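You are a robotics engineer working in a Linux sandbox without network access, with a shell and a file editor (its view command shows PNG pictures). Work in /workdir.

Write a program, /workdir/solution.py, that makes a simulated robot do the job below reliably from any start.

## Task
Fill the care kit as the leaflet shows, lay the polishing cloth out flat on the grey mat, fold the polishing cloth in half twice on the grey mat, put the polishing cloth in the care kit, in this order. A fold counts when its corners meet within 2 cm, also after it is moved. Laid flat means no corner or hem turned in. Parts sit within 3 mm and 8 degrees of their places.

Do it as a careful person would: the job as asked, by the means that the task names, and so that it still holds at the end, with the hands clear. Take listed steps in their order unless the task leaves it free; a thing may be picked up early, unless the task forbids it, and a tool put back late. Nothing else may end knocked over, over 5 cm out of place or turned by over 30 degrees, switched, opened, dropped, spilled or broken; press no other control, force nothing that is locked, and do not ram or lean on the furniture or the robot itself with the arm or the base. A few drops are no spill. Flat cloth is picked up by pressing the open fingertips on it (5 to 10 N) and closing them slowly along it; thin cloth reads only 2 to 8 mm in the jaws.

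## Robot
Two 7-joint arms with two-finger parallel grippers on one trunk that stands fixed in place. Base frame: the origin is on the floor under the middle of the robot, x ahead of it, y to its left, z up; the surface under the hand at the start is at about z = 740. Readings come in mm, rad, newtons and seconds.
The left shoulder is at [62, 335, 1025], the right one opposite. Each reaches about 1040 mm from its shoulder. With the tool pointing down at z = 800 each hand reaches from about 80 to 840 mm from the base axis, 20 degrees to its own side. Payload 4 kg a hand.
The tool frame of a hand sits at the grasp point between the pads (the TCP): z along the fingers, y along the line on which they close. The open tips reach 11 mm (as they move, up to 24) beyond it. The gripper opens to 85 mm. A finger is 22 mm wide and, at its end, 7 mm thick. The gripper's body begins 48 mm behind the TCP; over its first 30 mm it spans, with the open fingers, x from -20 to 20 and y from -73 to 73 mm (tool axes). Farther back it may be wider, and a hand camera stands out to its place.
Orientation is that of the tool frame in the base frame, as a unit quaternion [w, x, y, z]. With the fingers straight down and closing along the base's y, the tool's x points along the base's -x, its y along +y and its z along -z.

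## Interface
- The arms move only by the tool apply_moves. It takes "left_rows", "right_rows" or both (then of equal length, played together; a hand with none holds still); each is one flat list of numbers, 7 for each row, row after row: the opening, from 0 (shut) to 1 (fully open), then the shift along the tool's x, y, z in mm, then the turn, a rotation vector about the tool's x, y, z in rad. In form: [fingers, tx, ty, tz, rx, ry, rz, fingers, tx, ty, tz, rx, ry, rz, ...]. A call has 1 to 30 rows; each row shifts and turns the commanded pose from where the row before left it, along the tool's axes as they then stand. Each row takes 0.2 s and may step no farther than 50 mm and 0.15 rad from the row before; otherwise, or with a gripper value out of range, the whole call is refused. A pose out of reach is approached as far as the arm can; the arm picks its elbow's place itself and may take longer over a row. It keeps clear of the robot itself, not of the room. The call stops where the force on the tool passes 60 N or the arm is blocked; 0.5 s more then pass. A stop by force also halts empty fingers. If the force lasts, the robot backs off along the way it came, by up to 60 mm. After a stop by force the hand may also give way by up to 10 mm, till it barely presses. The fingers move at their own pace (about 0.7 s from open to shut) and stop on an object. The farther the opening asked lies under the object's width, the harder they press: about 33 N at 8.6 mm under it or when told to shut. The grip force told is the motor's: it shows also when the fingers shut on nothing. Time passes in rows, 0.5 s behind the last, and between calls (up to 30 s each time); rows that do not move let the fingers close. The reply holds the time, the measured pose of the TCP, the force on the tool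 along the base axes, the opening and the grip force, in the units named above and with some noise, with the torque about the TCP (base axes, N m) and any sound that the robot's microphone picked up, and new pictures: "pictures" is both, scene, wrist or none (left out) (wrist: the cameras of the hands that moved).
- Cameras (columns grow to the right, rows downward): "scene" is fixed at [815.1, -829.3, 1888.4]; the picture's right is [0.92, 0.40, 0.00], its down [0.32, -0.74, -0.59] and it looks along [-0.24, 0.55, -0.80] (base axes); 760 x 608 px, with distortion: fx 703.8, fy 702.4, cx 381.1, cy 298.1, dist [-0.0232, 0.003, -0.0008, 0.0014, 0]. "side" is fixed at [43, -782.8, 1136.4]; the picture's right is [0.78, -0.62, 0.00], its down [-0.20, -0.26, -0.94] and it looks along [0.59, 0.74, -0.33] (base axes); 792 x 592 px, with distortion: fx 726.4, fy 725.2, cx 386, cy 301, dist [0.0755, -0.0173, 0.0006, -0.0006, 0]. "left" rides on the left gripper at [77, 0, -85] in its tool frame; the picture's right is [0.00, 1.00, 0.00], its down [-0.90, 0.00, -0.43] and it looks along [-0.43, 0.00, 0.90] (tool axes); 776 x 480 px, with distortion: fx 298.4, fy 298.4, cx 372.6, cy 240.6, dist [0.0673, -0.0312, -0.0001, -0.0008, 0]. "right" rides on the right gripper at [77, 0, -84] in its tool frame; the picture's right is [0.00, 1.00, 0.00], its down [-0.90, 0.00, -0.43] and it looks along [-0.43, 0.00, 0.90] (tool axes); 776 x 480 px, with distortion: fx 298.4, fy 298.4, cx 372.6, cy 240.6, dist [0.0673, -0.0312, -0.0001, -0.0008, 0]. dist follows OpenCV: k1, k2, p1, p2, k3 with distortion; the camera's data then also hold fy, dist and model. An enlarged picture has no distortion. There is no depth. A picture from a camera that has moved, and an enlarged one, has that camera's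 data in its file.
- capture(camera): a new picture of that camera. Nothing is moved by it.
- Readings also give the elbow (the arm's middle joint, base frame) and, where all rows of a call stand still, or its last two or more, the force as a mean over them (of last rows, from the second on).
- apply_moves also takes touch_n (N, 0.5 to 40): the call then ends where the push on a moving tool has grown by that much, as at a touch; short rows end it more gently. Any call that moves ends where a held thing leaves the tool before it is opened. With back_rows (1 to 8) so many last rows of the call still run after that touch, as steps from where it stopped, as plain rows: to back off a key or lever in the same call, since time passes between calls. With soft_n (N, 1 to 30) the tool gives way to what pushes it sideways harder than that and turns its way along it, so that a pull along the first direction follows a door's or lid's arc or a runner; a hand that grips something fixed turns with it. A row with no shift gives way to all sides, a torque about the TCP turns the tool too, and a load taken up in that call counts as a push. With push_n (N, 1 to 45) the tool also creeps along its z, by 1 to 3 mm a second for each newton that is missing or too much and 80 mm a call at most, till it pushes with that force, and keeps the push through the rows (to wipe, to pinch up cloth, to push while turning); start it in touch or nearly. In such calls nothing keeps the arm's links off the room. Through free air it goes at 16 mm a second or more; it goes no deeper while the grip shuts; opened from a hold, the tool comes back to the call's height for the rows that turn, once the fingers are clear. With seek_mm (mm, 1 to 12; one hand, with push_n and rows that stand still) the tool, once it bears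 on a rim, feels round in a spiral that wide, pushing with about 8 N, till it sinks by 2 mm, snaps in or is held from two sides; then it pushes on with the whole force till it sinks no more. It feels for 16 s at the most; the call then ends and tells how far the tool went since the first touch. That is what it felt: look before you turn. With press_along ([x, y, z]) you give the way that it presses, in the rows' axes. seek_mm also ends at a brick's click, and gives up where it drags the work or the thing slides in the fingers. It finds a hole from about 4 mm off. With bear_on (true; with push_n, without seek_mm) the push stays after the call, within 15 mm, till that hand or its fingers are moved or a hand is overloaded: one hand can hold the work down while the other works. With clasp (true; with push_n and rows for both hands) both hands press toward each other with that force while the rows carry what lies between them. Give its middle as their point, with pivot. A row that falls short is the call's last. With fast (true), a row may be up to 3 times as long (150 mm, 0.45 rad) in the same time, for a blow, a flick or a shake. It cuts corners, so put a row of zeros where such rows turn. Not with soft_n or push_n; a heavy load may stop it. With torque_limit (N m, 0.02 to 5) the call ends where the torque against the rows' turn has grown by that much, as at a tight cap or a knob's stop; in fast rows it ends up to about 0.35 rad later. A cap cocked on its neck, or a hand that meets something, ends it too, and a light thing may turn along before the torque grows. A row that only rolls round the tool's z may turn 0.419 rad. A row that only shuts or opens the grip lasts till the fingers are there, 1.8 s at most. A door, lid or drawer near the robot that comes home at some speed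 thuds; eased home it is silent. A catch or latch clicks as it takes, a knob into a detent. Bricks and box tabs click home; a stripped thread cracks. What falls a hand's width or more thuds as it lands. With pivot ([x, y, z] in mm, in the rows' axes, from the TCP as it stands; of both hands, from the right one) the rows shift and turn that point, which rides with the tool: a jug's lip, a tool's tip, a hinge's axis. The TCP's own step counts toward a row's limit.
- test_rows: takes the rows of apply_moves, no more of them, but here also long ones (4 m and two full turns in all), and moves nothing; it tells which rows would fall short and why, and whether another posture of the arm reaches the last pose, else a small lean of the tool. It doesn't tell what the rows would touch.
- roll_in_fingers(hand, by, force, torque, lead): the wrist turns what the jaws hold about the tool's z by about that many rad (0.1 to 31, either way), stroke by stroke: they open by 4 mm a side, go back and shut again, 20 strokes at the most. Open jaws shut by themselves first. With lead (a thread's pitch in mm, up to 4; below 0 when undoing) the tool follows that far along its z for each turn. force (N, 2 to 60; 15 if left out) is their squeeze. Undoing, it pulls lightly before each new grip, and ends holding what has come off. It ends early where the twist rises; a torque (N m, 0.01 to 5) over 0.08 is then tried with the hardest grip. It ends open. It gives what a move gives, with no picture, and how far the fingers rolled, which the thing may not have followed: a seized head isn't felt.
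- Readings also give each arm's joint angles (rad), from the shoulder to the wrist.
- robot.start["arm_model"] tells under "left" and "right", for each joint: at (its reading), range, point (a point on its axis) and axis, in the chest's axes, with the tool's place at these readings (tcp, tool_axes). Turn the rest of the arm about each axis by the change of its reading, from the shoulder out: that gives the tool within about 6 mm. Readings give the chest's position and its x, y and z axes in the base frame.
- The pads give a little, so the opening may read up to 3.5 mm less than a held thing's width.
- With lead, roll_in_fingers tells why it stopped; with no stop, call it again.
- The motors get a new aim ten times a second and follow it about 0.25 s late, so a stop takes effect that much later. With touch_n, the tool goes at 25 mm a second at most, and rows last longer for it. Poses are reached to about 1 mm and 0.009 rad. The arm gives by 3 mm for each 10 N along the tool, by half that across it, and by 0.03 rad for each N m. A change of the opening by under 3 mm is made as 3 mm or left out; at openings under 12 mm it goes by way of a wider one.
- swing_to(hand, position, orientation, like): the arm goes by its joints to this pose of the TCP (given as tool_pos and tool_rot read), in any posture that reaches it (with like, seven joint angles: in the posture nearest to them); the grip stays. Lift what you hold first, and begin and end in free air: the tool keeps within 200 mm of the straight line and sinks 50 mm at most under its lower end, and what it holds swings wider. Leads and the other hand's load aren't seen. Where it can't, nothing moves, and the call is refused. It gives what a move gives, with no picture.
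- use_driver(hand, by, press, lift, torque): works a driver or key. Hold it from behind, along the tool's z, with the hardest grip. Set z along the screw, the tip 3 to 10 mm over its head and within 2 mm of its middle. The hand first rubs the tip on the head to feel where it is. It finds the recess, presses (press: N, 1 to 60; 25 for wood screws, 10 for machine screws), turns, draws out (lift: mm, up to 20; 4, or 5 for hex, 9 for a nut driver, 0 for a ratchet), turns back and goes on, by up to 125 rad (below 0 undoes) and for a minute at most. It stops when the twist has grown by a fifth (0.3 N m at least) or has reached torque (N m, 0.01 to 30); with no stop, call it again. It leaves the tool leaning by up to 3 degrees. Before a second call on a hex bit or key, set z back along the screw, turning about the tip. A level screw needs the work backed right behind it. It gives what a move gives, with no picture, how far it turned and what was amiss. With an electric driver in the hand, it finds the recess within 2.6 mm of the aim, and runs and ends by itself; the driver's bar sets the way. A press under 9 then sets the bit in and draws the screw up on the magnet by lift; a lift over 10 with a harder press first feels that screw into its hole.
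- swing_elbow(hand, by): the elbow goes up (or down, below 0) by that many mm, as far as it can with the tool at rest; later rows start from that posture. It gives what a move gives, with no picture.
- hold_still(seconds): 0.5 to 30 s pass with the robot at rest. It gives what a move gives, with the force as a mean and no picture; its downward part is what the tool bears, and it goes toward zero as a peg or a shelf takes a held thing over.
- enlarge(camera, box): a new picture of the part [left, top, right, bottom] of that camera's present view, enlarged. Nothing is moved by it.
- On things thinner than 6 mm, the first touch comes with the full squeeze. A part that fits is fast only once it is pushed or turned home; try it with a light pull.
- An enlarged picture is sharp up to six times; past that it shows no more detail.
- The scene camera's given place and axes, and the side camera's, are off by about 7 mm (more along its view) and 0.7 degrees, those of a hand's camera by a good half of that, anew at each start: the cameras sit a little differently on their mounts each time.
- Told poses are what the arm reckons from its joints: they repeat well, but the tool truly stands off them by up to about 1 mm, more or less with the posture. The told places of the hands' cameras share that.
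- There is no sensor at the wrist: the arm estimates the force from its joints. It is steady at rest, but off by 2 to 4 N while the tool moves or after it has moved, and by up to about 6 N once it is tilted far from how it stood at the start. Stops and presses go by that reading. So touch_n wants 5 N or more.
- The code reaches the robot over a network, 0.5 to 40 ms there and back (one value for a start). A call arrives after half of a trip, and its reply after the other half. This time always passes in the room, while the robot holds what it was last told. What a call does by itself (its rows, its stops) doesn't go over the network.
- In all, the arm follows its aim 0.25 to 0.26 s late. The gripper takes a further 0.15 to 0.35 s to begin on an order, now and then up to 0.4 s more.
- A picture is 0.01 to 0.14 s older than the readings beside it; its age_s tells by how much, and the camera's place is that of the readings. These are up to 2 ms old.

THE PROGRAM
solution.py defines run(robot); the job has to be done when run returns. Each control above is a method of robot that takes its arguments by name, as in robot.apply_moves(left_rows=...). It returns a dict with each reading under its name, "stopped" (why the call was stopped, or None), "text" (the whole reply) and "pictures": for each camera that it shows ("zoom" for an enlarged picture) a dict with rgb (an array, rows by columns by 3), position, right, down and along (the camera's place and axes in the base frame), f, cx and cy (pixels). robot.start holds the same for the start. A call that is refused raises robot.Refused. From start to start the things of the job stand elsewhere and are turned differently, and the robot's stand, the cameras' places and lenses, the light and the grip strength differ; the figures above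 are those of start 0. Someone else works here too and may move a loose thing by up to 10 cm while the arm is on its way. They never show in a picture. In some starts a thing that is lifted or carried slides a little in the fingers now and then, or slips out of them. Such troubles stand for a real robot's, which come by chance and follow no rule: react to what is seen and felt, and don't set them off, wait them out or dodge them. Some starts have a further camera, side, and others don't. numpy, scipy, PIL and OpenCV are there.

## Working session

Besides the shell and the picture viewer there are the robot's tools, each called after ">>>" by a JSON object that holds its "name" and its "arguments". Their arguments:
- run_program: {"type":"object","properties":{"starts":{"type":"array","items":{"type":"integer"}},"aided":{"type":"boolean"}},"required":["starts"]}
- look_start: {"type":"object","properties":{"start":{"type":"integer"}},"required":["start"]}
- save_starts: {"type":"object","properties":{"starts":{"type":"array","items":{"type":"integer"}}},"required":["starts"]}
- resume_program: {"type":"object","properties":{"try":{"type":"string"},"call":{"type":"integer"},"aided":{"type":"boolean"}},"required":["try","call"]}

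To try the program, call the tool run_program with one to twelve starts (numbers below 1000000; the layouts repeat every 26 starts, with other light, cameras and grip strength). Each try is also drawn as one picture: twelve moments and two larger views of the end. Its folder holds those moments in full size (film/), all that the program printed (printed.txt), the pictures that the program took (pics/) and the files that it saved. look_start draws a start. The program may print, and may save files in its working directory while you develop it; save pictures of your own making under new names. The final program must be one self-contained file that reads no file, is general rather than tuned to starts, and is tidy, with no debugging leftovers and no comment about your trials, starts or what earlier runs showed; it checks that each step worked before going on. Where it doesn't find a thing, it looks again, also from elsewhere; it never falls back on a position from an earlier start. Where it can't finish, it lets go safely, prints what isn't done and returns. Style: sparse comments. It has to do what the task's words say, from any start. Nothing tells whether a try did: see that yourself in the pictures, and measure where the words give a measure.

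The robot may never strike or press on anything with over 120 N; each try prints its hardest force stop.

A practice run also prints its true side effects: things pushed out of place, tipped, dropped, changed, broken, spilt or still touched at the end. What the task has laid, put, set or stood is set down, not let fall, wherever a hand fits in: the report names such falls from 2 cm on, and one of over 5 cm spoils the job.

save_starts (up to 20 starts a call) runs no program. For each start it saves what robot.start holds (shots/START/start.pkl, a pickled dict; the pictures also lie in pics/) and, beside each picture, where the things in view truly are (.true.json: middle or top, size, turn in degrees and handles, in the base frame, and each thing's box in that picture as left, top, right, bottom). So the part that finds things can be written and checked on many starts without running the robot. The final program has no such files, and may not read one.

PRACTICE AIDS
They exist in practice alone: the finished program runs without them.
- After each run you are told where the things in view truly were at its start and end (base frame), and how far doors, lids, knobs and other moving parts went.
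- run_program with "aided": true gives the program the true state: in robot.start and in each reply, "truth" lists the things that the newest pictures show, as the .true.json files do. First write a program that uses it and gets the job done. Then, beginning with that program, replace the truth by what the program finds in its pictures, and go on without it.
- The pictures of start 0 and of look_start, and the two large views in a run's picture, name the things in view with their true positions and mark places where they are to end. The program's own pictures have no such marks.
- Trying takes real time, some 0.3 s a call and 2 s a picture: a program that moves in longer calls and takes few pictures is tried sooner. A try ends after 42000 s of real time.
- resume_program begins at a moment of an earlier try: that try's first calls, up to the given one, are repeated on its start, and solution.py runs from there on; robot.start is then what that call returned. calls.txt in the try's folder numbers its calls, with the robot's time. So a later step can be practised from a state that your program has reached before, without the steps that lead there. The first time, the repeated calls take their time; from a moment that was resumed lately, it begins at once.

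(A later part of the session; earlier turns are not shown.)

View /workdir/view/z.png

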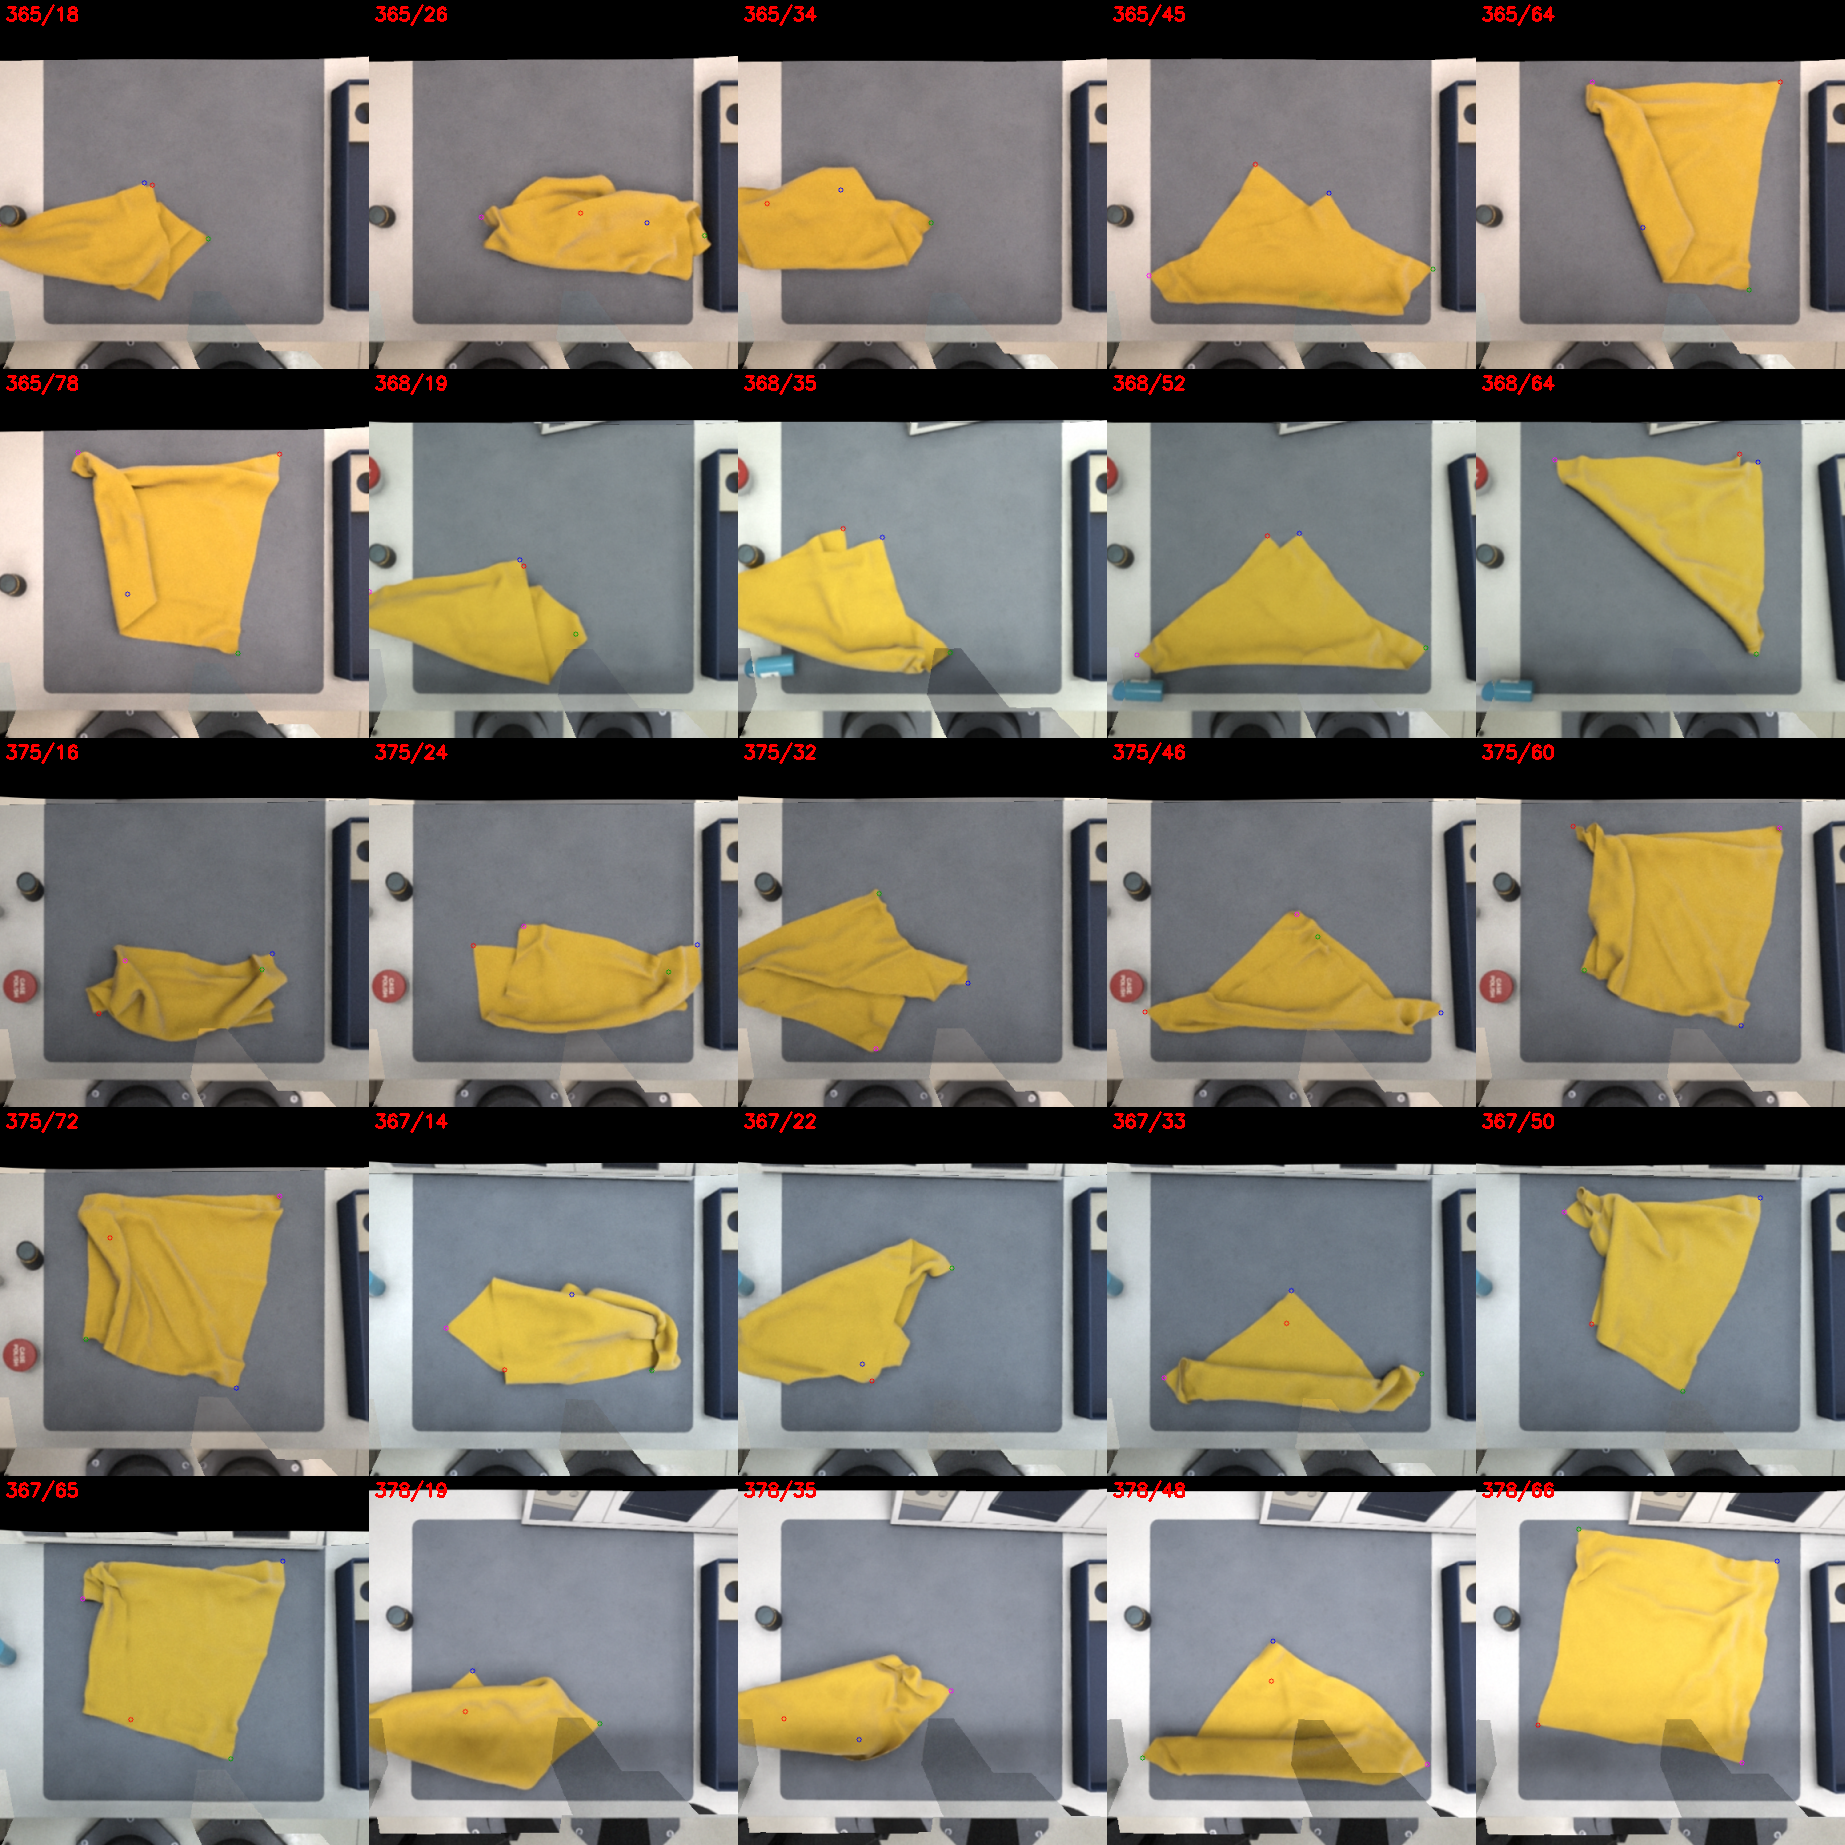

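```bash
cd /workdir; ls; wc -l src/*; cat src/h_cloth.py
```

```text
dev
pics
runs
shots
solution.py
src
src_v23
src_v25
src_v44
src_v49
start0
view
   68 src/a_base.py
   88 src/b_view.py
  150 src/c_site.py
  159 src/d_part_sight.py
   98 src/e_cloth_sight.py
  175 src/f_arms.py
  305 src/g_parts.py
  410 src/h_cloth.py
   23 src/i_run.py
 1476 total
# ---------------------------------------------------------------- handling the cloth

V = dict(press=4, tail=12.5, inset=11, drag=26, pre=26, thick=2.4, sweep=5, pin=42)
LEANING, UPRIGHT = {"left": 26, "right": 22}, {"left": 44, "right": 2}


def abreast(points, azimuth, tilt=0.0, width=0.0, leans=LEANING):
    """Both hands leaning toward each other, closing along the azimuth, tilted that way too."""
    return {hand: touching(point, turn(heading(azimuth - 90), tilt) @ aim(azimuth - 90 * SIDE[hand], leans[hand]), width)
            for hand, point in points.items()}


def either_side(centre, azimuth, half):
    return {hand: centre + heading(azimuth + 90) * SIDE[hand] * half for hand in HANDS}


class Folder:
    """A fold is made by pinching both ends of its line, lifting, and drawing the hanging halves down flat."""

    CORNER_PINCH = 38

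    def __init__(self, arms, mat, kit):
        self.arms, self.mat, self.kit = arms, mat, kit
        self.chance = np.random.default_rng(0)
        self.last_area, self.stage = 0.0, 0

    def look(self, *legs, azimuth=0.0):
        back = max(-120, 510 - self.mat.x)
        above = {hand: Pose(self.mat.at(back, SIDE[hand] * 115, TABLE + 260), aim(0, 22), 85) for hand in HANDS}
        views = self.arms.look(*legs, above)
        self.arms.ease()
        return Outline(views.values(), self.mat.at(z=CLOTH + 1), azimuth)

    def on_mat(self, cloth):
        return abs(self.mat.local(cloth.points)).max() < MAT_HALF + 10

    def in_kit(self, cloth):
        x, y = self.kit.local(cloth.points).T
        return -260 < x.min() and x.max() < -INSERT_HALF[0] and abs(y).max() < INSERT_HALF[1]

    def aside(self, hand):
        return {hand: Pose(self.mat.at(-110, SIDE[hand] * 430, TABLE + 260), aim(0, 20), 85)}

    def lifted(self, height, hands=HANDS):
        return {hand: self.arms.moved(hand, UP * height) for hand in hands}

    def pinch(self, grip, width, *approach, press=3.2, pace=6):
        """Presses the open tips on the cloth and shuts them slowly; grip(height, opening) gives the poses."""
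        arms, hands = self.arms, list(grip(0, 0))
        closing = np.linspace(width, 13, int((width - 13) / pace) + 1)[1:]
        arms.go(*approach, grip(14, width))
        arms.go(*(grip(z, width) for z in (5, 0, -press, -press)), *(grip(-press, w) for w in closing), grip(-2, 0), grip(-2, 0))
        return all(arms.holds(hand) for hand in hands)

    def plough(self, pins, azimuth, widths, thickness, leans, again=False):
        """Each hand's far finger pins the cloth while its near one slides along the mat and pushes the edge up against it."""
        most = max(widths.values())

        def grip(z, w):
            poses = {}
            for hand, pin in pins.items():
                own = min(w, widths[hand])
                tilt = math.degrees(math.asin(thickness / (max(own, 14) + 6)))
                poses.update(abreast({hand: pin - heading(azimuth) * own / 2 + UP * z}, azimuth, tilt, own, leans))
            return poses

        beside = {hand: pose._replace(place=pose.place + heading(azimuth + 90) * SIDE[hand] * 30) for hand, pose in grip(110, most).items()}
        approach = [grip(2, w) for w in np.linspace(0, most, 8)] if again else [beside, grip(45, most)]
        if not self.pinch(grip, most, *approach, press=V["press"], pace=4):
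            raise Slipped("an edge was missed")

    def unpinch(self, grip, width):
        """Opens the tips on the cloth, which smooths the pleat out again."""
        openings = [0, 0, *np.linspace(0, width, int(width / 10) + 1)[1:], width, width]
        self.arms.go(*(grip(-1.4, w) for w in openings), *(grip(z, width) for z in (4, 13, 31)))

    # Laying flat

    def corner_grip(self, hand, tip, way, inset=0.0):
        """Pinch point, closing direction and tool axes next to a tip, or None where the hand can't work."""
        point = tip + way * (V["tail"] + self.CORNER_PINCH / 2) - np.cross(UP, way) * SIDE[hand] * inset
        x, y = self.mat.local(point)
        azimuth = wrap(bearing(way) + 90 * SIDE[hand])
        lean = least_lean(hand, point + UP * 60, azimuth, 20 if x > 110 else 10)
        axes = aim(azimuth, lean)
        if abs(azimuth) > 80 or lean > 50 or not (-215 < x < 180 and -180 < y < 340 and in_reach(hand, touching(point, axes))):
            return None
        return point, way, axes

    def edge_grips(self, cloth, ends):
        """Grips at both ends of the stretch of rim between two of its points."""
        grips = {hand: self.corner_grip(hand, cloth.points[i], cloth.along(i, -50 * SIDE[hand]), V["inset"]) for hand, i in ends.items()}
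        return all(grips.values()) and grips

    def tail_grip(self, hand, cloth):
        tip = cloth.points[cloth.extreme(90 * SIDE[hand])]
        way = cloth.points[np.linalg.norm(cloth.points - tip, axis=1) < 70].mean(0) - tip
        grip = self.corner_grip(hand, tip, unit(unit(way) - vec(0, SIDE[hand] * 0.3, 0)))
        if grip is None:
            raise Blocked("the cloth's tail is out of reach")
        return grip

    def far_edge(self, cloth):
        """The two tips on the far side that are most likely neighbouring corners."""
        best, tips = (4.0, None), cloth.tips()
        for right in tips:
            for left in tips:
                rim, way = len(cloth.between(right.index, left.index)), left.place - right.place
                if rim < 345 and norm(way) > 190 and way[1] > 0.55 * norm(way):
                    passed = sum(tip.angle < 110 for tip in tips if 0 < (tip.index - right.index) % len(cloth.points) < rim - 1)
                    doubt = (abs(rim - 290) / 25 + max(0, rim - norm(way) - 45) / 15 + abs(way[0]) / 150 + passed
                             + sum(max(0, abs(tip.angle - 90) - 8) for tip in (left, right)) / 20)
                    if doubt < best[0]:
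                        best = doubt, {"left": left, "right": right}
        return best[1]

    def spread(self, grips, span=CLOTH_SIZE, length=290, ahead=1):
        """Lifts the cloth by two corners, pulls them apart and draws it down over the mat, ahead or backward."""
        arms, mat, width = self.arms, self.mat, self.CORNER_PINCH
        if not grips:
            raise Blocked("a corner is out of reach")
        half, taut = norm(grips["left"][0] - grips["right"][0]) / 2, span / 2 - V["tail"] - width
        drift = np.clip((half - taut + 3) / width, 0, 0.5)
        end = (-130, 118)[ahead > 0]

        def grip(z, w):
            return {hand: touching(point + way * drift * (width - w) + UP * z, axes, w) for hand, (point, way, axes) in grips.items()}

        def apart(back, z, half, w=0):
            points = either_side(mat.at(end - back * ahead, 0, TABLE + z), mat.yaw, half)
            least = np.interp(end - back * ahead, (-130, 100), (10, 20))
            lean = max(least_lean(hand, level(point, TABLE + max(z, 30)) + vec(10, 0, 0), mat.yaw, int(least)) for hand, point in points.items())
            return {hand: touching(point, aim(mat.yaw, lean), w) for hand, point in points.items()}

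        if not self.pinch(grip, width, grip(100, width)):
            raise Slipped("a corner was missed")
        half, drag = min(half, taut - 6), (10, V["drag"])[ahead > 0]
        back, top = length + drag + 30, length + 30
        arms.go(self.lifted(40), apart(back - 130, top - 90, half - 4), apart(back, top, half), {**apart(back, top, half), "rows": 3}, holding=HANDS)
        self.note("hung")
        slack = arms.tension()
        while half < taut + 20 and arms.tension() - slack < 3:
            half += 2.5
            arms.go(apart(back, top, half), {**apart(back, top, half), "rows": 2}, holding=HANDS)
        self.note(f"half {half - taut} {arms.tension() - slack:.1f}")
        half -= 1.5
        arms.go(apart(length - 70 + drag, length - 70, half), apart(60 + drag / 3, 60, half), apart(-6, 20, half),
                {**apart(2, 5, half - 7), "step": 6}, step=35, holding=HANDS)
        self.unpinch(lambda z, w: apart(2 - w / 10, z, half - 7 + w / 2, w), width + 16)

    def stroke(self, strokes):
        """Draws the shut fingertips over the cloth; strokes: hand -> (start, shift, depth)."""
        axes = {hand: aim(0, max(least_lean(hand, point + UP * 30, 0, 12) for point in (start, start + shift)))
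                for hand, (start, shift, _) in strokes.items()}
        rows = 3 + int(max(norm(shift) for _, shift, _ in strokes.values()) / 10)

        def at(share, z=0):
            return {hand: touching(start + shift * share + UP * (z or -depth), axes[hand], 0) for hand, (start, shift, depth) in strokes.items()}

        self.arms.go(at(0, 70), at(0, 25), {**at(0), "step": 9}, at(0), {**at(1), "rows": rows}, at(1), {**at(1, 25), "step": 10})

    def tug(self, cloth, ahead):
        """Pulls the far (1) or near (-1) corners outward, each by what its two sides lack."""
        left, right = cloth.ends(ahead)
        across, lack = unit(left - right), max(0, CLOTH_SIZE + 1 - norm(left - right))
        out = np.cross(across, UP) * ahead
        self.stroke({hand: (corner - out * 9 - across * SIDE[hand] * 11,
                            across * SIDE[hand] * lack / 2 + out * np.clip(CLOTH_SIZE - 2 - length, 2, 24), 1.8)
                     for hand, corner, length in zip(HANDS, (left, right), cloth.lengths[[0, 2]])})

    def brush(self, cloth, corner):
        """One hand pins the cloth while the other brushes a corner outward."""
        tip, out = cloth.corners[corner], heading(cloth.azimuth + 45 + 90 * corner)
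        reach = min(35, (160 - self.mat.local(tip)[0]) / out[0]) if out[0] > 0 else 35
        self.stroke({HANDS[corner > 1]: (tip - out * 62, out * (62 + reach), -0.3), HANDS[corner < 2]: (tip - out * 280, np.zeros(3), 2.2)})

    def trail(self, hand, first, last):
        """Lets the cloth hang from one hand and draws it out across the mat, from one y to another."""
        arms, other, sense = self.arms, HANDS[hand == "left"], np.sign(last - first)

        def at(y, z, w=0):
            point = self.mat.at(-70, y + sense * w / 2, CLOTH + z)
            azimuth = bearing(point - SHOULDER[hand]) * min(1, max(z, 0) / 250)
            return {hand: touching(point, aim(azimuth, least_lean(hand, level(point, CLOTH + max(z, 40)), azimuth, 10 + int(z / 16))), w)}

        high = max(arms.goal[hand].place[2], TABLE + 200)
        arms.go({other: Pose(level(arms.goal[other].place, high))}, self.aside(other))
        arms.go({hand: Pose(level(arms.goal[hand].place, high))}, at(first + 60 * sense, 380), at(first, 445), {**at(first, 445), "rows": 3},
                *(at(first + (last - first) * s, 445 - 425 * s) for s in (0.35, 0.7, 1)), {**at(last - 7 * sense, 5), "step": 6}, step=35, holding=[hand])
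        self.unpinch(lambda z, w: at(last - 7 * sense, z, w), self.CORNER_PINCH + 8)

    def pick(self, hand, point, axes):
        def grip(z, w):
            return {hand: touching(point + UP * z, axes, w)}

        self.arms.go(self.aside(HANDS[hand == "left"]))
        if not self.pinch(grip, self.CORNER_PINCH, grip(120, self.CORNER_PINCH)):
            raise Slipped("the cloth was missed")

    def shake_out(self, cloth):
        """A trailed cloth ends in a corner, and trailed from that in the opposite one; hung between those two, it shows a third."""
        x, y = self.kit.local(cloth.centre)
        if y < 115:
            self.pick("right", self.kit.at(np.clip(x, -215, -90), np.clip(y, -55, 55), KIT_FLOOR + 3), aim(self.kit.yaw, 10))
            self.trail("right", -300, 130)
            cloth = self.look()
        x, y = self.mat.local(cloth.inside).T
        spots = cloth.inside[(abs(x + 20) < 150) & (y > -150)]
        if not len(spots):
            raise Trouble("the cloth is out of reach")
        point = max(self.chance.choice(spots, 8), key=lambda spot: norm(spot - cloth.centre))
        self.pick("left", point + UP, aim(0, least_lean("left", point + UP * 120, 0, 10)))
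        self.trail("left", 310, -160)
        point, _, axes = self.tail_grip("left", self.look())
        self.pick("left", point, axes)
        self.trail("left", -190, 280)
        cloth = self.look()
        self.spread({hand: self.tail_grip(hand, cloth) for hand in HANDS}, CLOTH_SIZE * 2 ** 0.5, CLOTH_SIZE / 2 ** 0.5, -1)
        cloth = self.look()
        self.spread(self.edge_grips(cloth, {"left": cloth.extreme(90), "right": cloth.extreme(0)}))

    def put_down(self):
        """After a mishap: lays down whatever still hangs in a hand."""
        arms = self.arms
        held = [hand for hand in HANDS if arms.goal[hand].width < 1 and arms.holds(hand)]
        arms.go({hand: Pose(width=20) for hand in HANDS if hand not in held[:1]}, {hand: Pose() for hand in HANDS})
        if held:
            self.trail(held[0], *{"left": (-190, 280), "right": (-300, 130)}[held[0]])
        arms.go(self.lifted(60))

    def smooth(self, cloth):
        """Works ripples and turned corners out of a cloth that lies open."""
        brushed, tugs = [], 0
        while cloth.is_open() and self.on_mat(cloth):
            blunt = [k for k in range(4) if not cloth.is_sharp(k) and brushed.count(k) < 1 + (tugs > 0)]
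            short = [k for k in range(4) if cloth.lengths[[k - 1, k]].min() < 282 and k not in brushed]
            if blunt or short and tugs > 2:
                brushed.append((blunt + short)[0])
                self.brush(cloth, brushed[-1])
            elif tugs < 4 and (cloth.lengths < (287, 292, 287, 290)).any():
                far = cloth.lengths[3] < 290 or cloth.lengths[1] >= 292 and self.mat.local(cloth.corners)[:, 0].min() < -172
                self.tug(cloth, 1 if far else -1)
                tugs += 1
            else:
                break
            cloth = self.look()
        return cloth

    def flatten(self, cloth):
        """One round: spreads the cloth by its far edge or, where that has stopped helping, shakes it out."""
        tips, before, self.last_area = self.far_edge(cloth), self.last_area, cloth.area
        if not tips or cloth.area < before + 0.04:
            self.last_area = 0.0
            self.shake_out(cloth)
            return self.smooth(self.look())
        if norm(tips["left"].place - tips["right"].place) < 270:
            self.stroke({hand: (tip.place + tip.inward * 13, -tip.inward * V["pre"], 1.8) for hand, tip in tips.items()})
            cloth = self.look()
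            tips = {hand: min(cloth.tips(), key=lambda new: norm(new.place - tip.place + tip.inward * V["pre"]), default=tip) for hand, tip in tips.items()}
        self.spread(self.edge_grips(cloth, {hand: tip.index for hand, tip in tips.items()}))
        return self.smooth(self.look())

    # Folding

    def lay(self, grip, length, lead):
        """Draws the hanging fold down; grip(distance from the end, height, share of the way) gives the poses."""
        self.arms.go(grip(length + lead, length + 6, 0), grip(length + lead * 0.55, length - 16, 0.1), grip(length - 4, length - 26, 0.2),
                     grip(length / 2 + 2, 0.43 * length, 0.55), grip(15, 10, 1), {**grip(0, 4, 1), "step": 10}, step=20, holding=HANDS)

        def opened(back, z):
            return {hand: pose._replace(width=14) for hand, pose in grip(back, z, 1).items()}

        self.arms.go({**opened(0, 8), "rows": 3}, {**opened(-34, 24), "step": 12}, opened(-20, 120))

    def lay_square(self, end, azimuth, half, length, lead, most_tilt, clearance):
        way = heading(azimuth)

        def tilts(centre):
            return [tilt for tilt in range(0, 56, 2) if all(
                in_reach(*item) for item in abreast(either_side(centre, azimuth, half), azimuth, tilt).items())] or [30]

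        first = min(tilts(end + way * (length + lead) + UP * (length + clearance)))
        last = min(most_tilt, max(tilts(end - way * 34 + UP * 20)))

        def grip(back, z, share):
            return abreast(either_side(end + way * back + UP * z, azimuth, half), azimuth, first + (last - first) * share)

        self.arms.go(grip(length + lead, length + clearance, 0), step=30, holding=HANDS)
        self.lay(grip, length, lead)

    def fold_once(self, cloth, width=42):
        """Gives the outline of the strip."""
        arms, mat = self.arms, self.mat
        near, far = cloth.middle(1), cloth.middle(3)
        way = unit(far - near)
        points = {"left": far - way * 13, "right": near + way * 13}
        lean = least_lean("left", points["left"] + UP * 100, bearing(way), 10)
        leans = {"left": lean, "right": max(5, lean - 22)}

        def grip(z, w):
            return {hand: touching(points[hand] + UP * z, aim(bearing(way), leans[hand]), w) for hand in HANDS}

        beside = {hand: pose._replace(place=pose.place + vec(0, SIDE[hand] * 100, 0)) for hand, pose in grip(140, width).items()}
        if not self.pinch(grip, width, beside, grip(60, width)):
            raise Slipped("an edge was missed")
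        half, drag = min(137.5, norm(points["left"] - points["right"]) / 2 + 3), np.interp(mat.x, (565, 615), (-79, -70))
        end = vec(mat.x - np.interp(mat.x, (565, 615), (30, 43)), np.clip(70, mat.y - 5, mat.y + 120), CLOTH)
        tilts = {"left": (25, 42), "right": (0, 32)}

        def hang(back, z, share):
            return {hand: touching(point, turn(heading(drag - 90), np.interp(share, (0, 1), tilts[hand])) @ aim(drag + 90, leans[hand]))
                    for hand, point in either_side(end + heading(drag) * back + UP * z, drag, half).items()}

        arms.go(self.lifted(110), hang(182, 150, 0), step=35, holding=HANDS)
        self.lay(hang, 132, 50)
        return self.look({hand: arms.moved(hand, vec(0, SIDE[hand] * 80, 40)) for hand in HANDS}, azimuth=drag + 90)

    def fold_twice(self, strip):
        """Draws the strip within reach and lays its near end on the far one; gives the outline of the square."""
        arms, mat, deep = self.arms, self.mat, {"left": 34, "right": 46}
        point, along = strip.line(2)
        frame = Frame(*point[:2], bearing(along))
        x, y = frame.local(strip.points).T
        close = y[x < x.min() + 40]
        lanes = {"left": close.max() - 17, "right": close.min() + 14}
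        pins = {hand: frame.at(x[abs(y - lanes[hand]) < 8].min() + deep[hand], lanes[hand]) for hand in HANDS}
        bare = Chart(frame.at(x[y < close.min() + 40].min() + 15, close.min() + 20), (8, 12), 1.0, frame.yaw)
        for attempt in range(3):
            self.plough(pins, frame.yaw, {hand: deep[hand] + 12 for hand in HANDS}, V["thick"] + attempt, UPRIGHT, attempt > 0)
            left_behind = cloth_mask(arms.look({"right": Pose()}, free=False).values(), bare).mean()
            self.note(f"bare {left_behind:.2f}")
            if left_behind < 0.4:
                break
        views = arms.look({hand: arms.moved(hand, UP * 50 + along * 15) for hand in HANDS}, step=15, holding=HANDS, free=False)
        beneath = Chart(frame.at(x[y < close.min() + 60].min() + 26, close.min() + 45), (10, 35), 1.0, frame.yaw)
        self.note(f"beneath {cloth_mask(views.values(), beneath).mean():.2f}")

        end = Frame(min(675, mat.x + 60), np.clip(-10, mat.y - 105, mat.y + 105) - 75, 0)

        def at(x, z, share, width=0, ahead=0):
            """Both hands; with the whole share of the way gone, the held end is due at x."""
            points = {hand: end.at(x + ahead - (deep[hand] - 3 * (hand == "left")) * share, lanes[hand] - close.min(), CLOTH + z) for hand in HANDS}
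            return abreast(points, end.yaw, 0, width, UPRIGHT)

        views = arms.look(at(-255, 75, -0.4), at(-205, 100, -0.2), at(-150, 112, 0), step=20, holding=HANDS, free=False)
        chart = Chart(end.at(0, 75, CLOTH + 1), (110, 150), 1.0)
        points = chart.points[cloth_mask(views.values(), chart) > 0]
        if not len(points):
            raise Slipped("the strip's far end is not to be seen")
        tips = [points[np.argmax(points @ heading(SIDE[hand] * 45))] for hand in HANDS]
        end = Frame(*tips[1][:2], bearing(tips[0] - tips[1]) - 90)
        x, y = end.local(points).T
        end = Frame(*end.at(x[y < 30].max(), y[x > -30].min())[:2], end.yaw)
        self.note(f"tail {np.round(end)}")
        arms.go(at(-71, 60, 0.6), at(-18, 20, 1), {**at(-3, 7, 1), "step": 8}, step=20, holding=HANDS)

        # One hand pins the fold while the other opens and brushes on, which unrolls the end that was pushed up.
        for hand, pin in (("right", at(-3, 1, 1)["left"]), ("left", at(-3, 1, 1, 56, 70)["right"])):
            legs = [at(-3, 7, 1, w, w / 4) for w in (0, 14, 28, 42, 56, 56, 56)] + [at(-3, V["sweep"], 1, 56, 14)]
            arms.go(*({HANDS[hand == "left"]: pin, hand: leg[hand]} for leg in legs),
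                    {hand: at(-3, V["sweep"], 1, 56, 88)[hand], "step": 10}, {hand: at(-3, 16, 1, 56, 88)[hand]}, {hand: at(-3, 16, 1, 56, 70)[hand]})
        return self.look(self.lifted(30), {hand: arms.moved(hand, vec(0, SIDE[hand] * 40, 90)) for hand in HANDS}, azimuth=end.yaw)

    def note(self, tag):
        pass

    def look_in_kit(self):
        arms = self.arms
        views = [arms.look({**self.aside("left"), "right": Pose(self.kit.at(-190, y, TABLE + 220), aim(self.kit.yaw, 25), 85)})["right"] for y in (70, -70)]
        self.kit = track_kit(views, self.kit, []) or self.kit
        return views

    def stow(self, square, half=56):
        """Hangs the square from its folded edge, which holds all layers, and draws it down into the kit."""
        arms, pin = self.arms, V["pin"]
        self.look_in_kit()
        point, across = square.line(1)
        frame = Frame(*point[:2], bearing(across) + 90)
        x, y = frame.local(square.points).T
        centre = (y[x < pin].min() + y[x < pin].max()) / 2
        self.plough(either_side(frame.at(pin, centre), frame.yaw, half), frame.yaw, dict.fromkeys(HANDS, pin + 14), 2.0, LEANING)
        length = CLOTH_SIZE / 2 - pin
        arms.go({hand: arms.moved(hand, heading(frame.yaw) * 40 + UP * (length + 42)) for hand in HANDS}, step=30, holding=HANDS)
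        self.note("hang")
        self.lay_square(self.kit.at(-192, 0, KIT_FLOOR + 1), self.kit.yaw, half, length, 30, 28, 45)
        arms.go(self.lifted(60))
        return Outline(self.look_in_kit(), self.kit.at(-150, 0, KIT_FLOOR + 2), self.kit.yaw)

    def reached(self, stage, cloth):
        """The cloth is as it should be after that many steps."""
        shape = (None, cloth.is_flat, cloth.is_strip, cloth.is_square, cloth.is_square)[stage]
        return stage == 0 or shape() and (self.in_kit if stage == 4 else self.on_mat)(cloth)

    def put_away(self):
        """Takes the steps in turn; one that fails is tried again or, if it has spoilt the shape, all are."""
        steps, cloth = (self.flatten, self.fold_once, self.fold_twice, self.stow), self.look()
        for _ in range(60):
            try:
                cloth = steps[self.stage](cloth)
            except (Slipped, Blocked):
                self.put_down()
                cloth = self.look(azimuth=cloth.azimuth * (self.stage > 0))
            if self.reached(self.stage + 1, cloth):
                self.stage += 1
            elif not self.reached(self.stage, cloth):
                self.stage, self.last_area = 0, 0.0
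            if self.stage == len(steps):
                return
        raise Trouble("the cloth would not take its shape")
```

```bash
cd /workdir; cat src/a_base.py src/b_view.py src/f_arms.py src/i_run.py
```

```text
"""Fill the care kit, spread the polishing cloth, fold it twice and lay it in the kit."""
import contextlib
import math
import re
from collections import namedtuple

import cv2
import numpy as np
from scipy import ndimage
from scipy.optimize import least_squares, minimize
from scipy.spatial.transform import Rotation

HANDS = ("left", "right")
SIDE = {"left": 1, "right": -1}
TABLE = 740.0
UP = np.array([0.0, 0.0, 1.0])


class Trouble(Exception):
    """A step that could not be done."""


def vec(*values):
    return np.array(values, float)


def norm(v):
    return float(np.linalg.norm(v))


def unit(v):
    return v / max(norm(v), 1e-9)


def level(p, z=0.0):
    return vec(p[0], p[1], z)


def heading(degrees):
    return vec(math.cos(math.radians(degrees)), math.sin(math.radians(degrees)), 0)


def bearing(v):
    return math.degrees(math.atan2(v[1], v[0]))


def wrap(angle, period=360):
    return (angle + period / 2) % period - period / 2


def turn(axis, degrees):
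    return Rotation.from_rotvec(unit(axis) * math.radians(degrees)).as_matrix()


def aim(azimuth=0.0, lean=0.0):
    """Tool axes with the camera on the azimuth side and the fingers leaning that way."""
    return Rotation.from_euler("ZY", [azimuth, -lean], degrees=True).as_matrix() @ np.diag([1.0, -1.0, -1.0])


def tip_length(width):
    return math.sqrt(57.15 ** 2 - (width / 2 - 6) ** 2) - 32.83


def circle(count):
    angles = np.arange(count) * 2 * math.pi / count
    return np.stack([np.cos(angles), np.sin(angles), np.zeros(count)], 1)


# ---------------------------------------------------------------- pictures

class View:
    """A picture with its camera; `mount` is the camera's (shared, refined) mounting error."""

    def __init__(self, picture, mount, tool=None):
        self.rgb = np.asarray(picture["rgb"], np.float32)
        self.focal = vec(picture["f"], picture.get("fy", picture["f"]))
        self.centre = vec(picture["cx"], picture["cy"])
        self.dist = vec(*picture.get("dist", [0] * 5))
        self.told_place = vec(*picture["position"])
        self.told_axes = np.array([picture[k] for k in ("right", "down", "along")], float).T
        self.mount = mount
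        self.clear = np.ones(self.rgb.shape[:2], np.float32)
        if tool is not None:
            self.hide_hand(*tool)

    def pose(self, mount=None):
        mount = self.mount if mount is None else mount
        return (self.told_place + self.told_axes @ mount[:3],
                self.told_axes @ Rotation.from_rotvec(mount[3:] / 300).as_matrix())

    def distort(self, x, y):
        k1, k2, p1, p2, k3 = self.dist
        r2 = np.minimum(x * x + y * y, 2.6)
        gain = 1 + r2 * (k1 + r2 * (k2 + r2 * k3))
        return (x * gain + 2 * p1 * x * y + p2 * (r2 + 2 * x * x),
                y * gain + p1 * (r2 + 2 * y * y) + 2 * p2 * x * y)

    def project(self, points):
        place, axes = self.pose()
        q = (points - place) @ axes
        depth = np.maximum(q[..., 2], 1.0)
        x, y = np.clip(q[..., 0] / depth, -20, 20), np.clip(q[..., 1] / depth, -20, 20)
        return np.stack(self.distort(x, y), -1) * self.focal + self.centre

    def rays(self, pixels):
        seen = (pixels - self.centre) / self.focal
        ideal = seen.copy()
        for _ in range(12):
            ideal += seen - np.stack(self.distort(ideal[..., 0], ideal[..., 1]), -1)
        return np.concatenate([ideal, np.ones_like(ideal[..., :1])], -1)

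    def hit(self, rays, z, mount=None):
        place, axes = self.pose(mount)
        way = rays @ axes.T
        return place + way * ((z - place[2]) / np.minimum(way[..., 2], -1e-3))[..., None]

    def pixel_size(self, points):
        place, axes = self.pose()
        return (points - place) @ axes[:, 2] / self.focal[0]

    def sample(self, image, points):
        """Values of an image of this view at a 2-D array of points in the room."""
        uv = self.project(points).astype(np.float32)
        return cv2.remap(image, uv[..., 0], uv[..., 1], cv2.INTER_LINEAR, borderValue=0)

    def hide(self, corners):
        outline = cv2.convexHull(np.clip(self.project(corners), -3000, 3000).astype(np.int32))
        cv2.fillConvexPoly(self.clear, outline, 0.0)

    def hide_hand(self, place, axes, width):
        tip, half = tip_length(width), width / 2
        boxes = [(22, -45, 45, -75, -50)]
        for s in (1, -1):
            boxes += [(13, s * (half - 1.5), s * (half + 10), tip - 42, tip + 1.5),
                      (16, s * (half - 1.5), s * (half + 20), tip - 62, tip - 36),
                      (18, s * max(half - 18, 0), s * (half + 30), -75, tip - 54)]
        for x, y0, y1, z0, z1 in boxes:
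            self.hide(place + np.array([[a, b, c] for a in (-x, x) for b in (y0, y1) for c in (z0, z1)]) @ axes.T)


class Chart:
    """A level grid of points; rows run along `yaw`, columns to the left of it."""

    def __init__(self, centre, half, cell, yaw=0.0):
        self.cell, self.ahead, self.left = cell, heading(yaw), heading(yaw + 90)
        self.origin = centre - self.ahead * half[0] - self.left * half[1]
        self.points = self.place(*np.mgrid[:int(2 * half[0] / cell) + 1, :int(2 * half[1] / cell) + 1])

    def place(self, row, col):
        return self.origin + self.cell * (np.multiply.outer(row, self.ahead) + np.multiply.outer(col, self.left))


def peak(image):
    return np.unravel_index(np.argmax(image), image.shape)


# ---------------------------------------------------------------- motion

SHOULDER = {"left": vec(62, 335, 1025), "right": vec(62, -335, 1025)}
WRIST, WRIST_RANGE = 309.5, (285, 706)
EASY_JOINTS = [-0.3, 0.5, -0.8, 1.8, 0.6, 0.9, -0.9]

Pose = namedtuple("Pose", "place axes width", defaults=(None, None, None))


class Blocked(Trouble):
    """A move was stopped by force or fell short."""


class Slipped(Trouble):
    """What was held is no longer in the fingers."""


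def touching(point, axes, width=0.0):
    """The pose that puts the lowest edge of the fingertips at the point."""
    rise = 11 * abs(axes[2, 0]) + (width / 2 + 5) * abs(axes[2, 1])
    shift = level(axes[:, 0]) * 6 * np.clip(axes[2, 0] * 4, -1, 1)
    return Pose(point - axes[:, 2] * tip_length(width) + UP * rise + shift, axes, width)


def stretch(hand, pose):
    return norm(pose.place - WRIST * pose.axes[:, 2] - SHOULDER[hand])


def in_reach(hand, pose):
    return WRIST_RANGE[0] < stretch(hand, pose) < WRIST_RANGE[1]


def least_lean(hand, point, azimuth, least):
    return next((lean for lean in range(least, 60, 2) if stretch(hand, touching(point, aim(azimuth, lean))) < WRIST_RANGE[1]), 60)


class Arms:
    """Moves the hands through legs: dicts of hand -> Pose, with optional "step" (mm a row) and "rows"."""

    def __init__(self, robot):
        self.robot, self.reply = robot, robot.start
        self.mounts = {hand: np.zeros(6) for hand in HANDS}
        self.goal = {hand: self.pose(hand) for hand in HANDS}

    def read(self, hand, name):
        return self.reply[f"{hand}_{name}"]

    def pose(self, hand):
        w, x, y, z = self.read(hand, "tool_rot")
        return Pose(vec(*self.read(hand, "tool_pos")), Rotation.from_quat([x, y, z, w]).as_matrix(),
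                    min(self.read(hand, "grip_width"), 85.0))

    def moved(self, hand, shift, width=None):
        return Pose(self.goal[hand].place + shift, None, width)

    def split(self, legs, step):
        now = {hand: self.goal[hand] for hand in HANDS if any(hand in leg for leg in legs)}
        path = []
        for leg in legs:
            end = {hand: Pose(*(a if b is None else b for a, b in zip(now[hand], leg.get(hand, Pose())))) for hand in now}
            spin = {hand: Rotation.from_matrix(now[hand].axes.T @ end[hand].axes).as_rotvec() for hand in now}
            count = math.ceil(max([leg.get("rows", 1)] + [norm(v) / 0.14 for v in spin.values()]
                                  + [norm(end[hand].place - now[hand].place) / leg.get("step", step) for hand in now]))
            for s in np.arange(1, count + 1) / count:
                path.append({hand: Pose(a.place + (end[hand].place - a.place) * s,
                                        a.axes @ Rotation.from_rotvec(spin[hand] * s).as_matrix(),
                                        a.width + (end[hand].width - a.width) * s) for hand, a in now.items()})
            now = end
        return path

    def rows(self, path):
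        rows = {}
        for hand in path[0]:
            last, flat = self.goal[hand], []
            for pose in (entry[hand] for entry in path):
                flat += [np.clip(pose.width / 85, 0, 1), *(last.axes.T @ (pose.place - last.place)),
                         *Rotation.from_matrix(last.axes.T @ pose.axes).as_rotvec()]
                last = pose
            rows[hand + "_rows"] = [float(v) for v in flat]
        return rows

    def resync(self, hands, exact):
        """Takes the measured pose for the commanded one; unless exact, only where they clearly differ."""
        for hand in hands:
            goal, now = self.goal[hand], self.pose(hand)
            turned = Rotation.from_matrix(goal.axes.T @ now.axes).magnitude() > 0.015
            self.goal[hand] = Pose(now.place, now.axes if exact or turned else goal.axes, goal.width)

    def go(self, *legs, step=45.0, holding=(), **options):
        """Plays the legs; True if they ran to the end, False if a touch ended them."""
        path, setbacks = self.split(legs, step), 0
        while path:
            batch = path[:30]
            self.reply = self.robot.apply_moves(**self.rows(batch), **options)
            self.goal.update(batch[-1])
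            stopped = self.reply["stopped"] or ""
            short = re.search(r"out of reach.*?row (\d+)", self.reply["text"])
            if stopped or short or "push_n" in options:
                self.resync(batch[0], "now the measured" in self.reply["text"])
            row = re.search(r"row (\d+)", stopped) or short
            if stopped and row:
                for hand, pose in batch[min(int(row[1]), len(batch)) - 1].items():
                    self.goal[hand] = self.goal[hand]._replace(width=pose.width)
            for hand in holding:
                if not self.holds(hand):
                    raise Slipped(f"the {hand} hand lost its hold")
            if stopped and "left the tool" not in stopped:
                if "touch_n" in options or "push_n" in options:
                    return False
                raise Blocked(stopped)
            if not row:
                path = path[30:]
                continue
            setbacks += 1
            if setbacks > 6:
                raise Blocked("a pose is out of reach")
            path = path[int(row[1]) - bool(stopped):]
            if path:
                path = self.split([path[0]], step) + path[1:]
        return True

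    def holds(self, hand):
        """Shut fingers hold cloth if they stand apart at all; fingers round a part, if they press."""
        return self.read(hand, "grip_width") > 0.5 if self.goal[hand].width < 1 else self.read(hand, "finger_force") > 4

    def tension(self):
        return (self.read("right", "contact_force")[1] - self.read("left", "contact_force")[1]) / 2

    def look(self, *legs, free=True, **options):
        """Moves, lets the arms settle and gives the views of the hands that moved."""
        hands = [hand for hand in HANDS if any(hand in leg for leg in legs)]
        path = self.split(legs + ({hands[0]: Pose()},), options.pop("step", 45.0))
        if len(path) > 30:
            self.go(*path[:-1], **options)
            path = path[-1:]
        self.go(*path, pictures="wrist", **options)
        self.resync([hand for hand in hands if free and norm(self.pose(hand).place - self.goal[hand].place) > 2], False)
        pictures = self.reply["pictures"]
        return {hand: View(pictures.get(hand) or self.robot.capture(camera=hand)["pictures"][hand],
                           self.mounts[hand], self.pose(hand)) for hand in hands}

    def at_ease(self, hand):
        """The elbow is up or a little out, and neither shoulder nor wrist is bent backward."""
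        now, joints = self.pose(hand), self.read(hand, "joint angles")
        line = unit(now.place - WRIST * now.axes[:, 2] - SHOULDER[hand])
        out, elbow = unit(np.cross(UP, line)), self.read(hand, "elbow") - SHOULDER[hand]
        swivel = math.degrees(math.atan2(SIDE[hand] * elbow @ out, elbow @ np.cross(line, out)))
        return -15 < swivel < 45 and joints[1] > 0 and joints[5] > 0 and abs(joints[6] - EASY_JOINTS[6]) < 2

    def swing(self, hand, pose):
        """Takes the arm to the pose in its easy posture; False where it can't get there that way."""
        x, y, z, w = Rotation.from_matrix(pose.axes).as_quat().tolist()
        try:
            self.reply = self.robot.swing_to(hand=hand, position=pose.place.tolist(), orientation=[w, x, y, z], like=EASY_JOINTS)
        except self.robot.Refused:
            return False
        self.goal[hand] = self.goal[hand]._replace(place=pose.place, axes=pose.axes)
        if self.reply["stopped"]:
            self.resync([hand], True)
        return not self.reply["stopped"]

    def ease(self):
        for hand in HANDS:
            if not self.at_ease(hand) and not self.swing(hand, self.goal[hand]):
                with contextlib.suppress(self.robot.Refused):
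                    self.reply = self.robot.swing_elbow(hand=hand, by=400)

    def facing(self, hand, azimuth):
        """Legs that roll the upright hand to the azimuth by the way that unwinds the wrist."""
        now = bearing(self.goal[hand].axes[:, 0])
        wound = -SIDE[hand] * math.degrees(self.read(hand, "joint angles")[6])
        change = min((wrap(azimuth - now) + k for k in (0, 360, -360)), key=lambda c: abs(wound + c))
        return [{hand: Pose(None, aim(now + change * s))} for s in (0.5, 1)]


# ---------------------------------------------------------------- the job

def survey(arms):
    """Finds the mat and the kit and calibrates the hand cameras on them; gives both and the views taken."""
    for x, y, z in ((520, 230, 330), (580, 150, 380), (480, 320, 300), (600, 280, 400)):
        high = {hand: Pose(vec(x, SIDE[hand] * y, TABLE + z), aim(0, 28), 85) for hand in HANDS}
        for hand in HANDS:
            if not arms.swing(hand, high[hand]):
                arms.go({hand: Pose(level(arms.goal[hand].place, TABLE + 320))}, *arms.facing(hand, 0))
        views = arms.look(high)
        mat, kit = find_mat(list(views.values())), find_kit(views["right"], vec(700, -300, 0), (250, 250))
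        if mat is None or kit is None:
            continue
        views = list(views.items())
        for azimuth, y, z in ((-60, 40, 230), (60, -20, 150)):
            views += arms.look({"right": Pose(kit.at(-110, y, TABLE + 150), aim(azimuth, 25)),
                                "left": Pose(mat.at(-110, 200 + azimuth, TABLE + z), aim(-azimuth, 25))}).items()
        mat, kit, error = calibrate(views, arms.mounts, mat, kit)
        if error < 0.8:
            return mat, kit, [view for _, view in views]
    raise Trouble("the mat and the kit are not to be seen")
```

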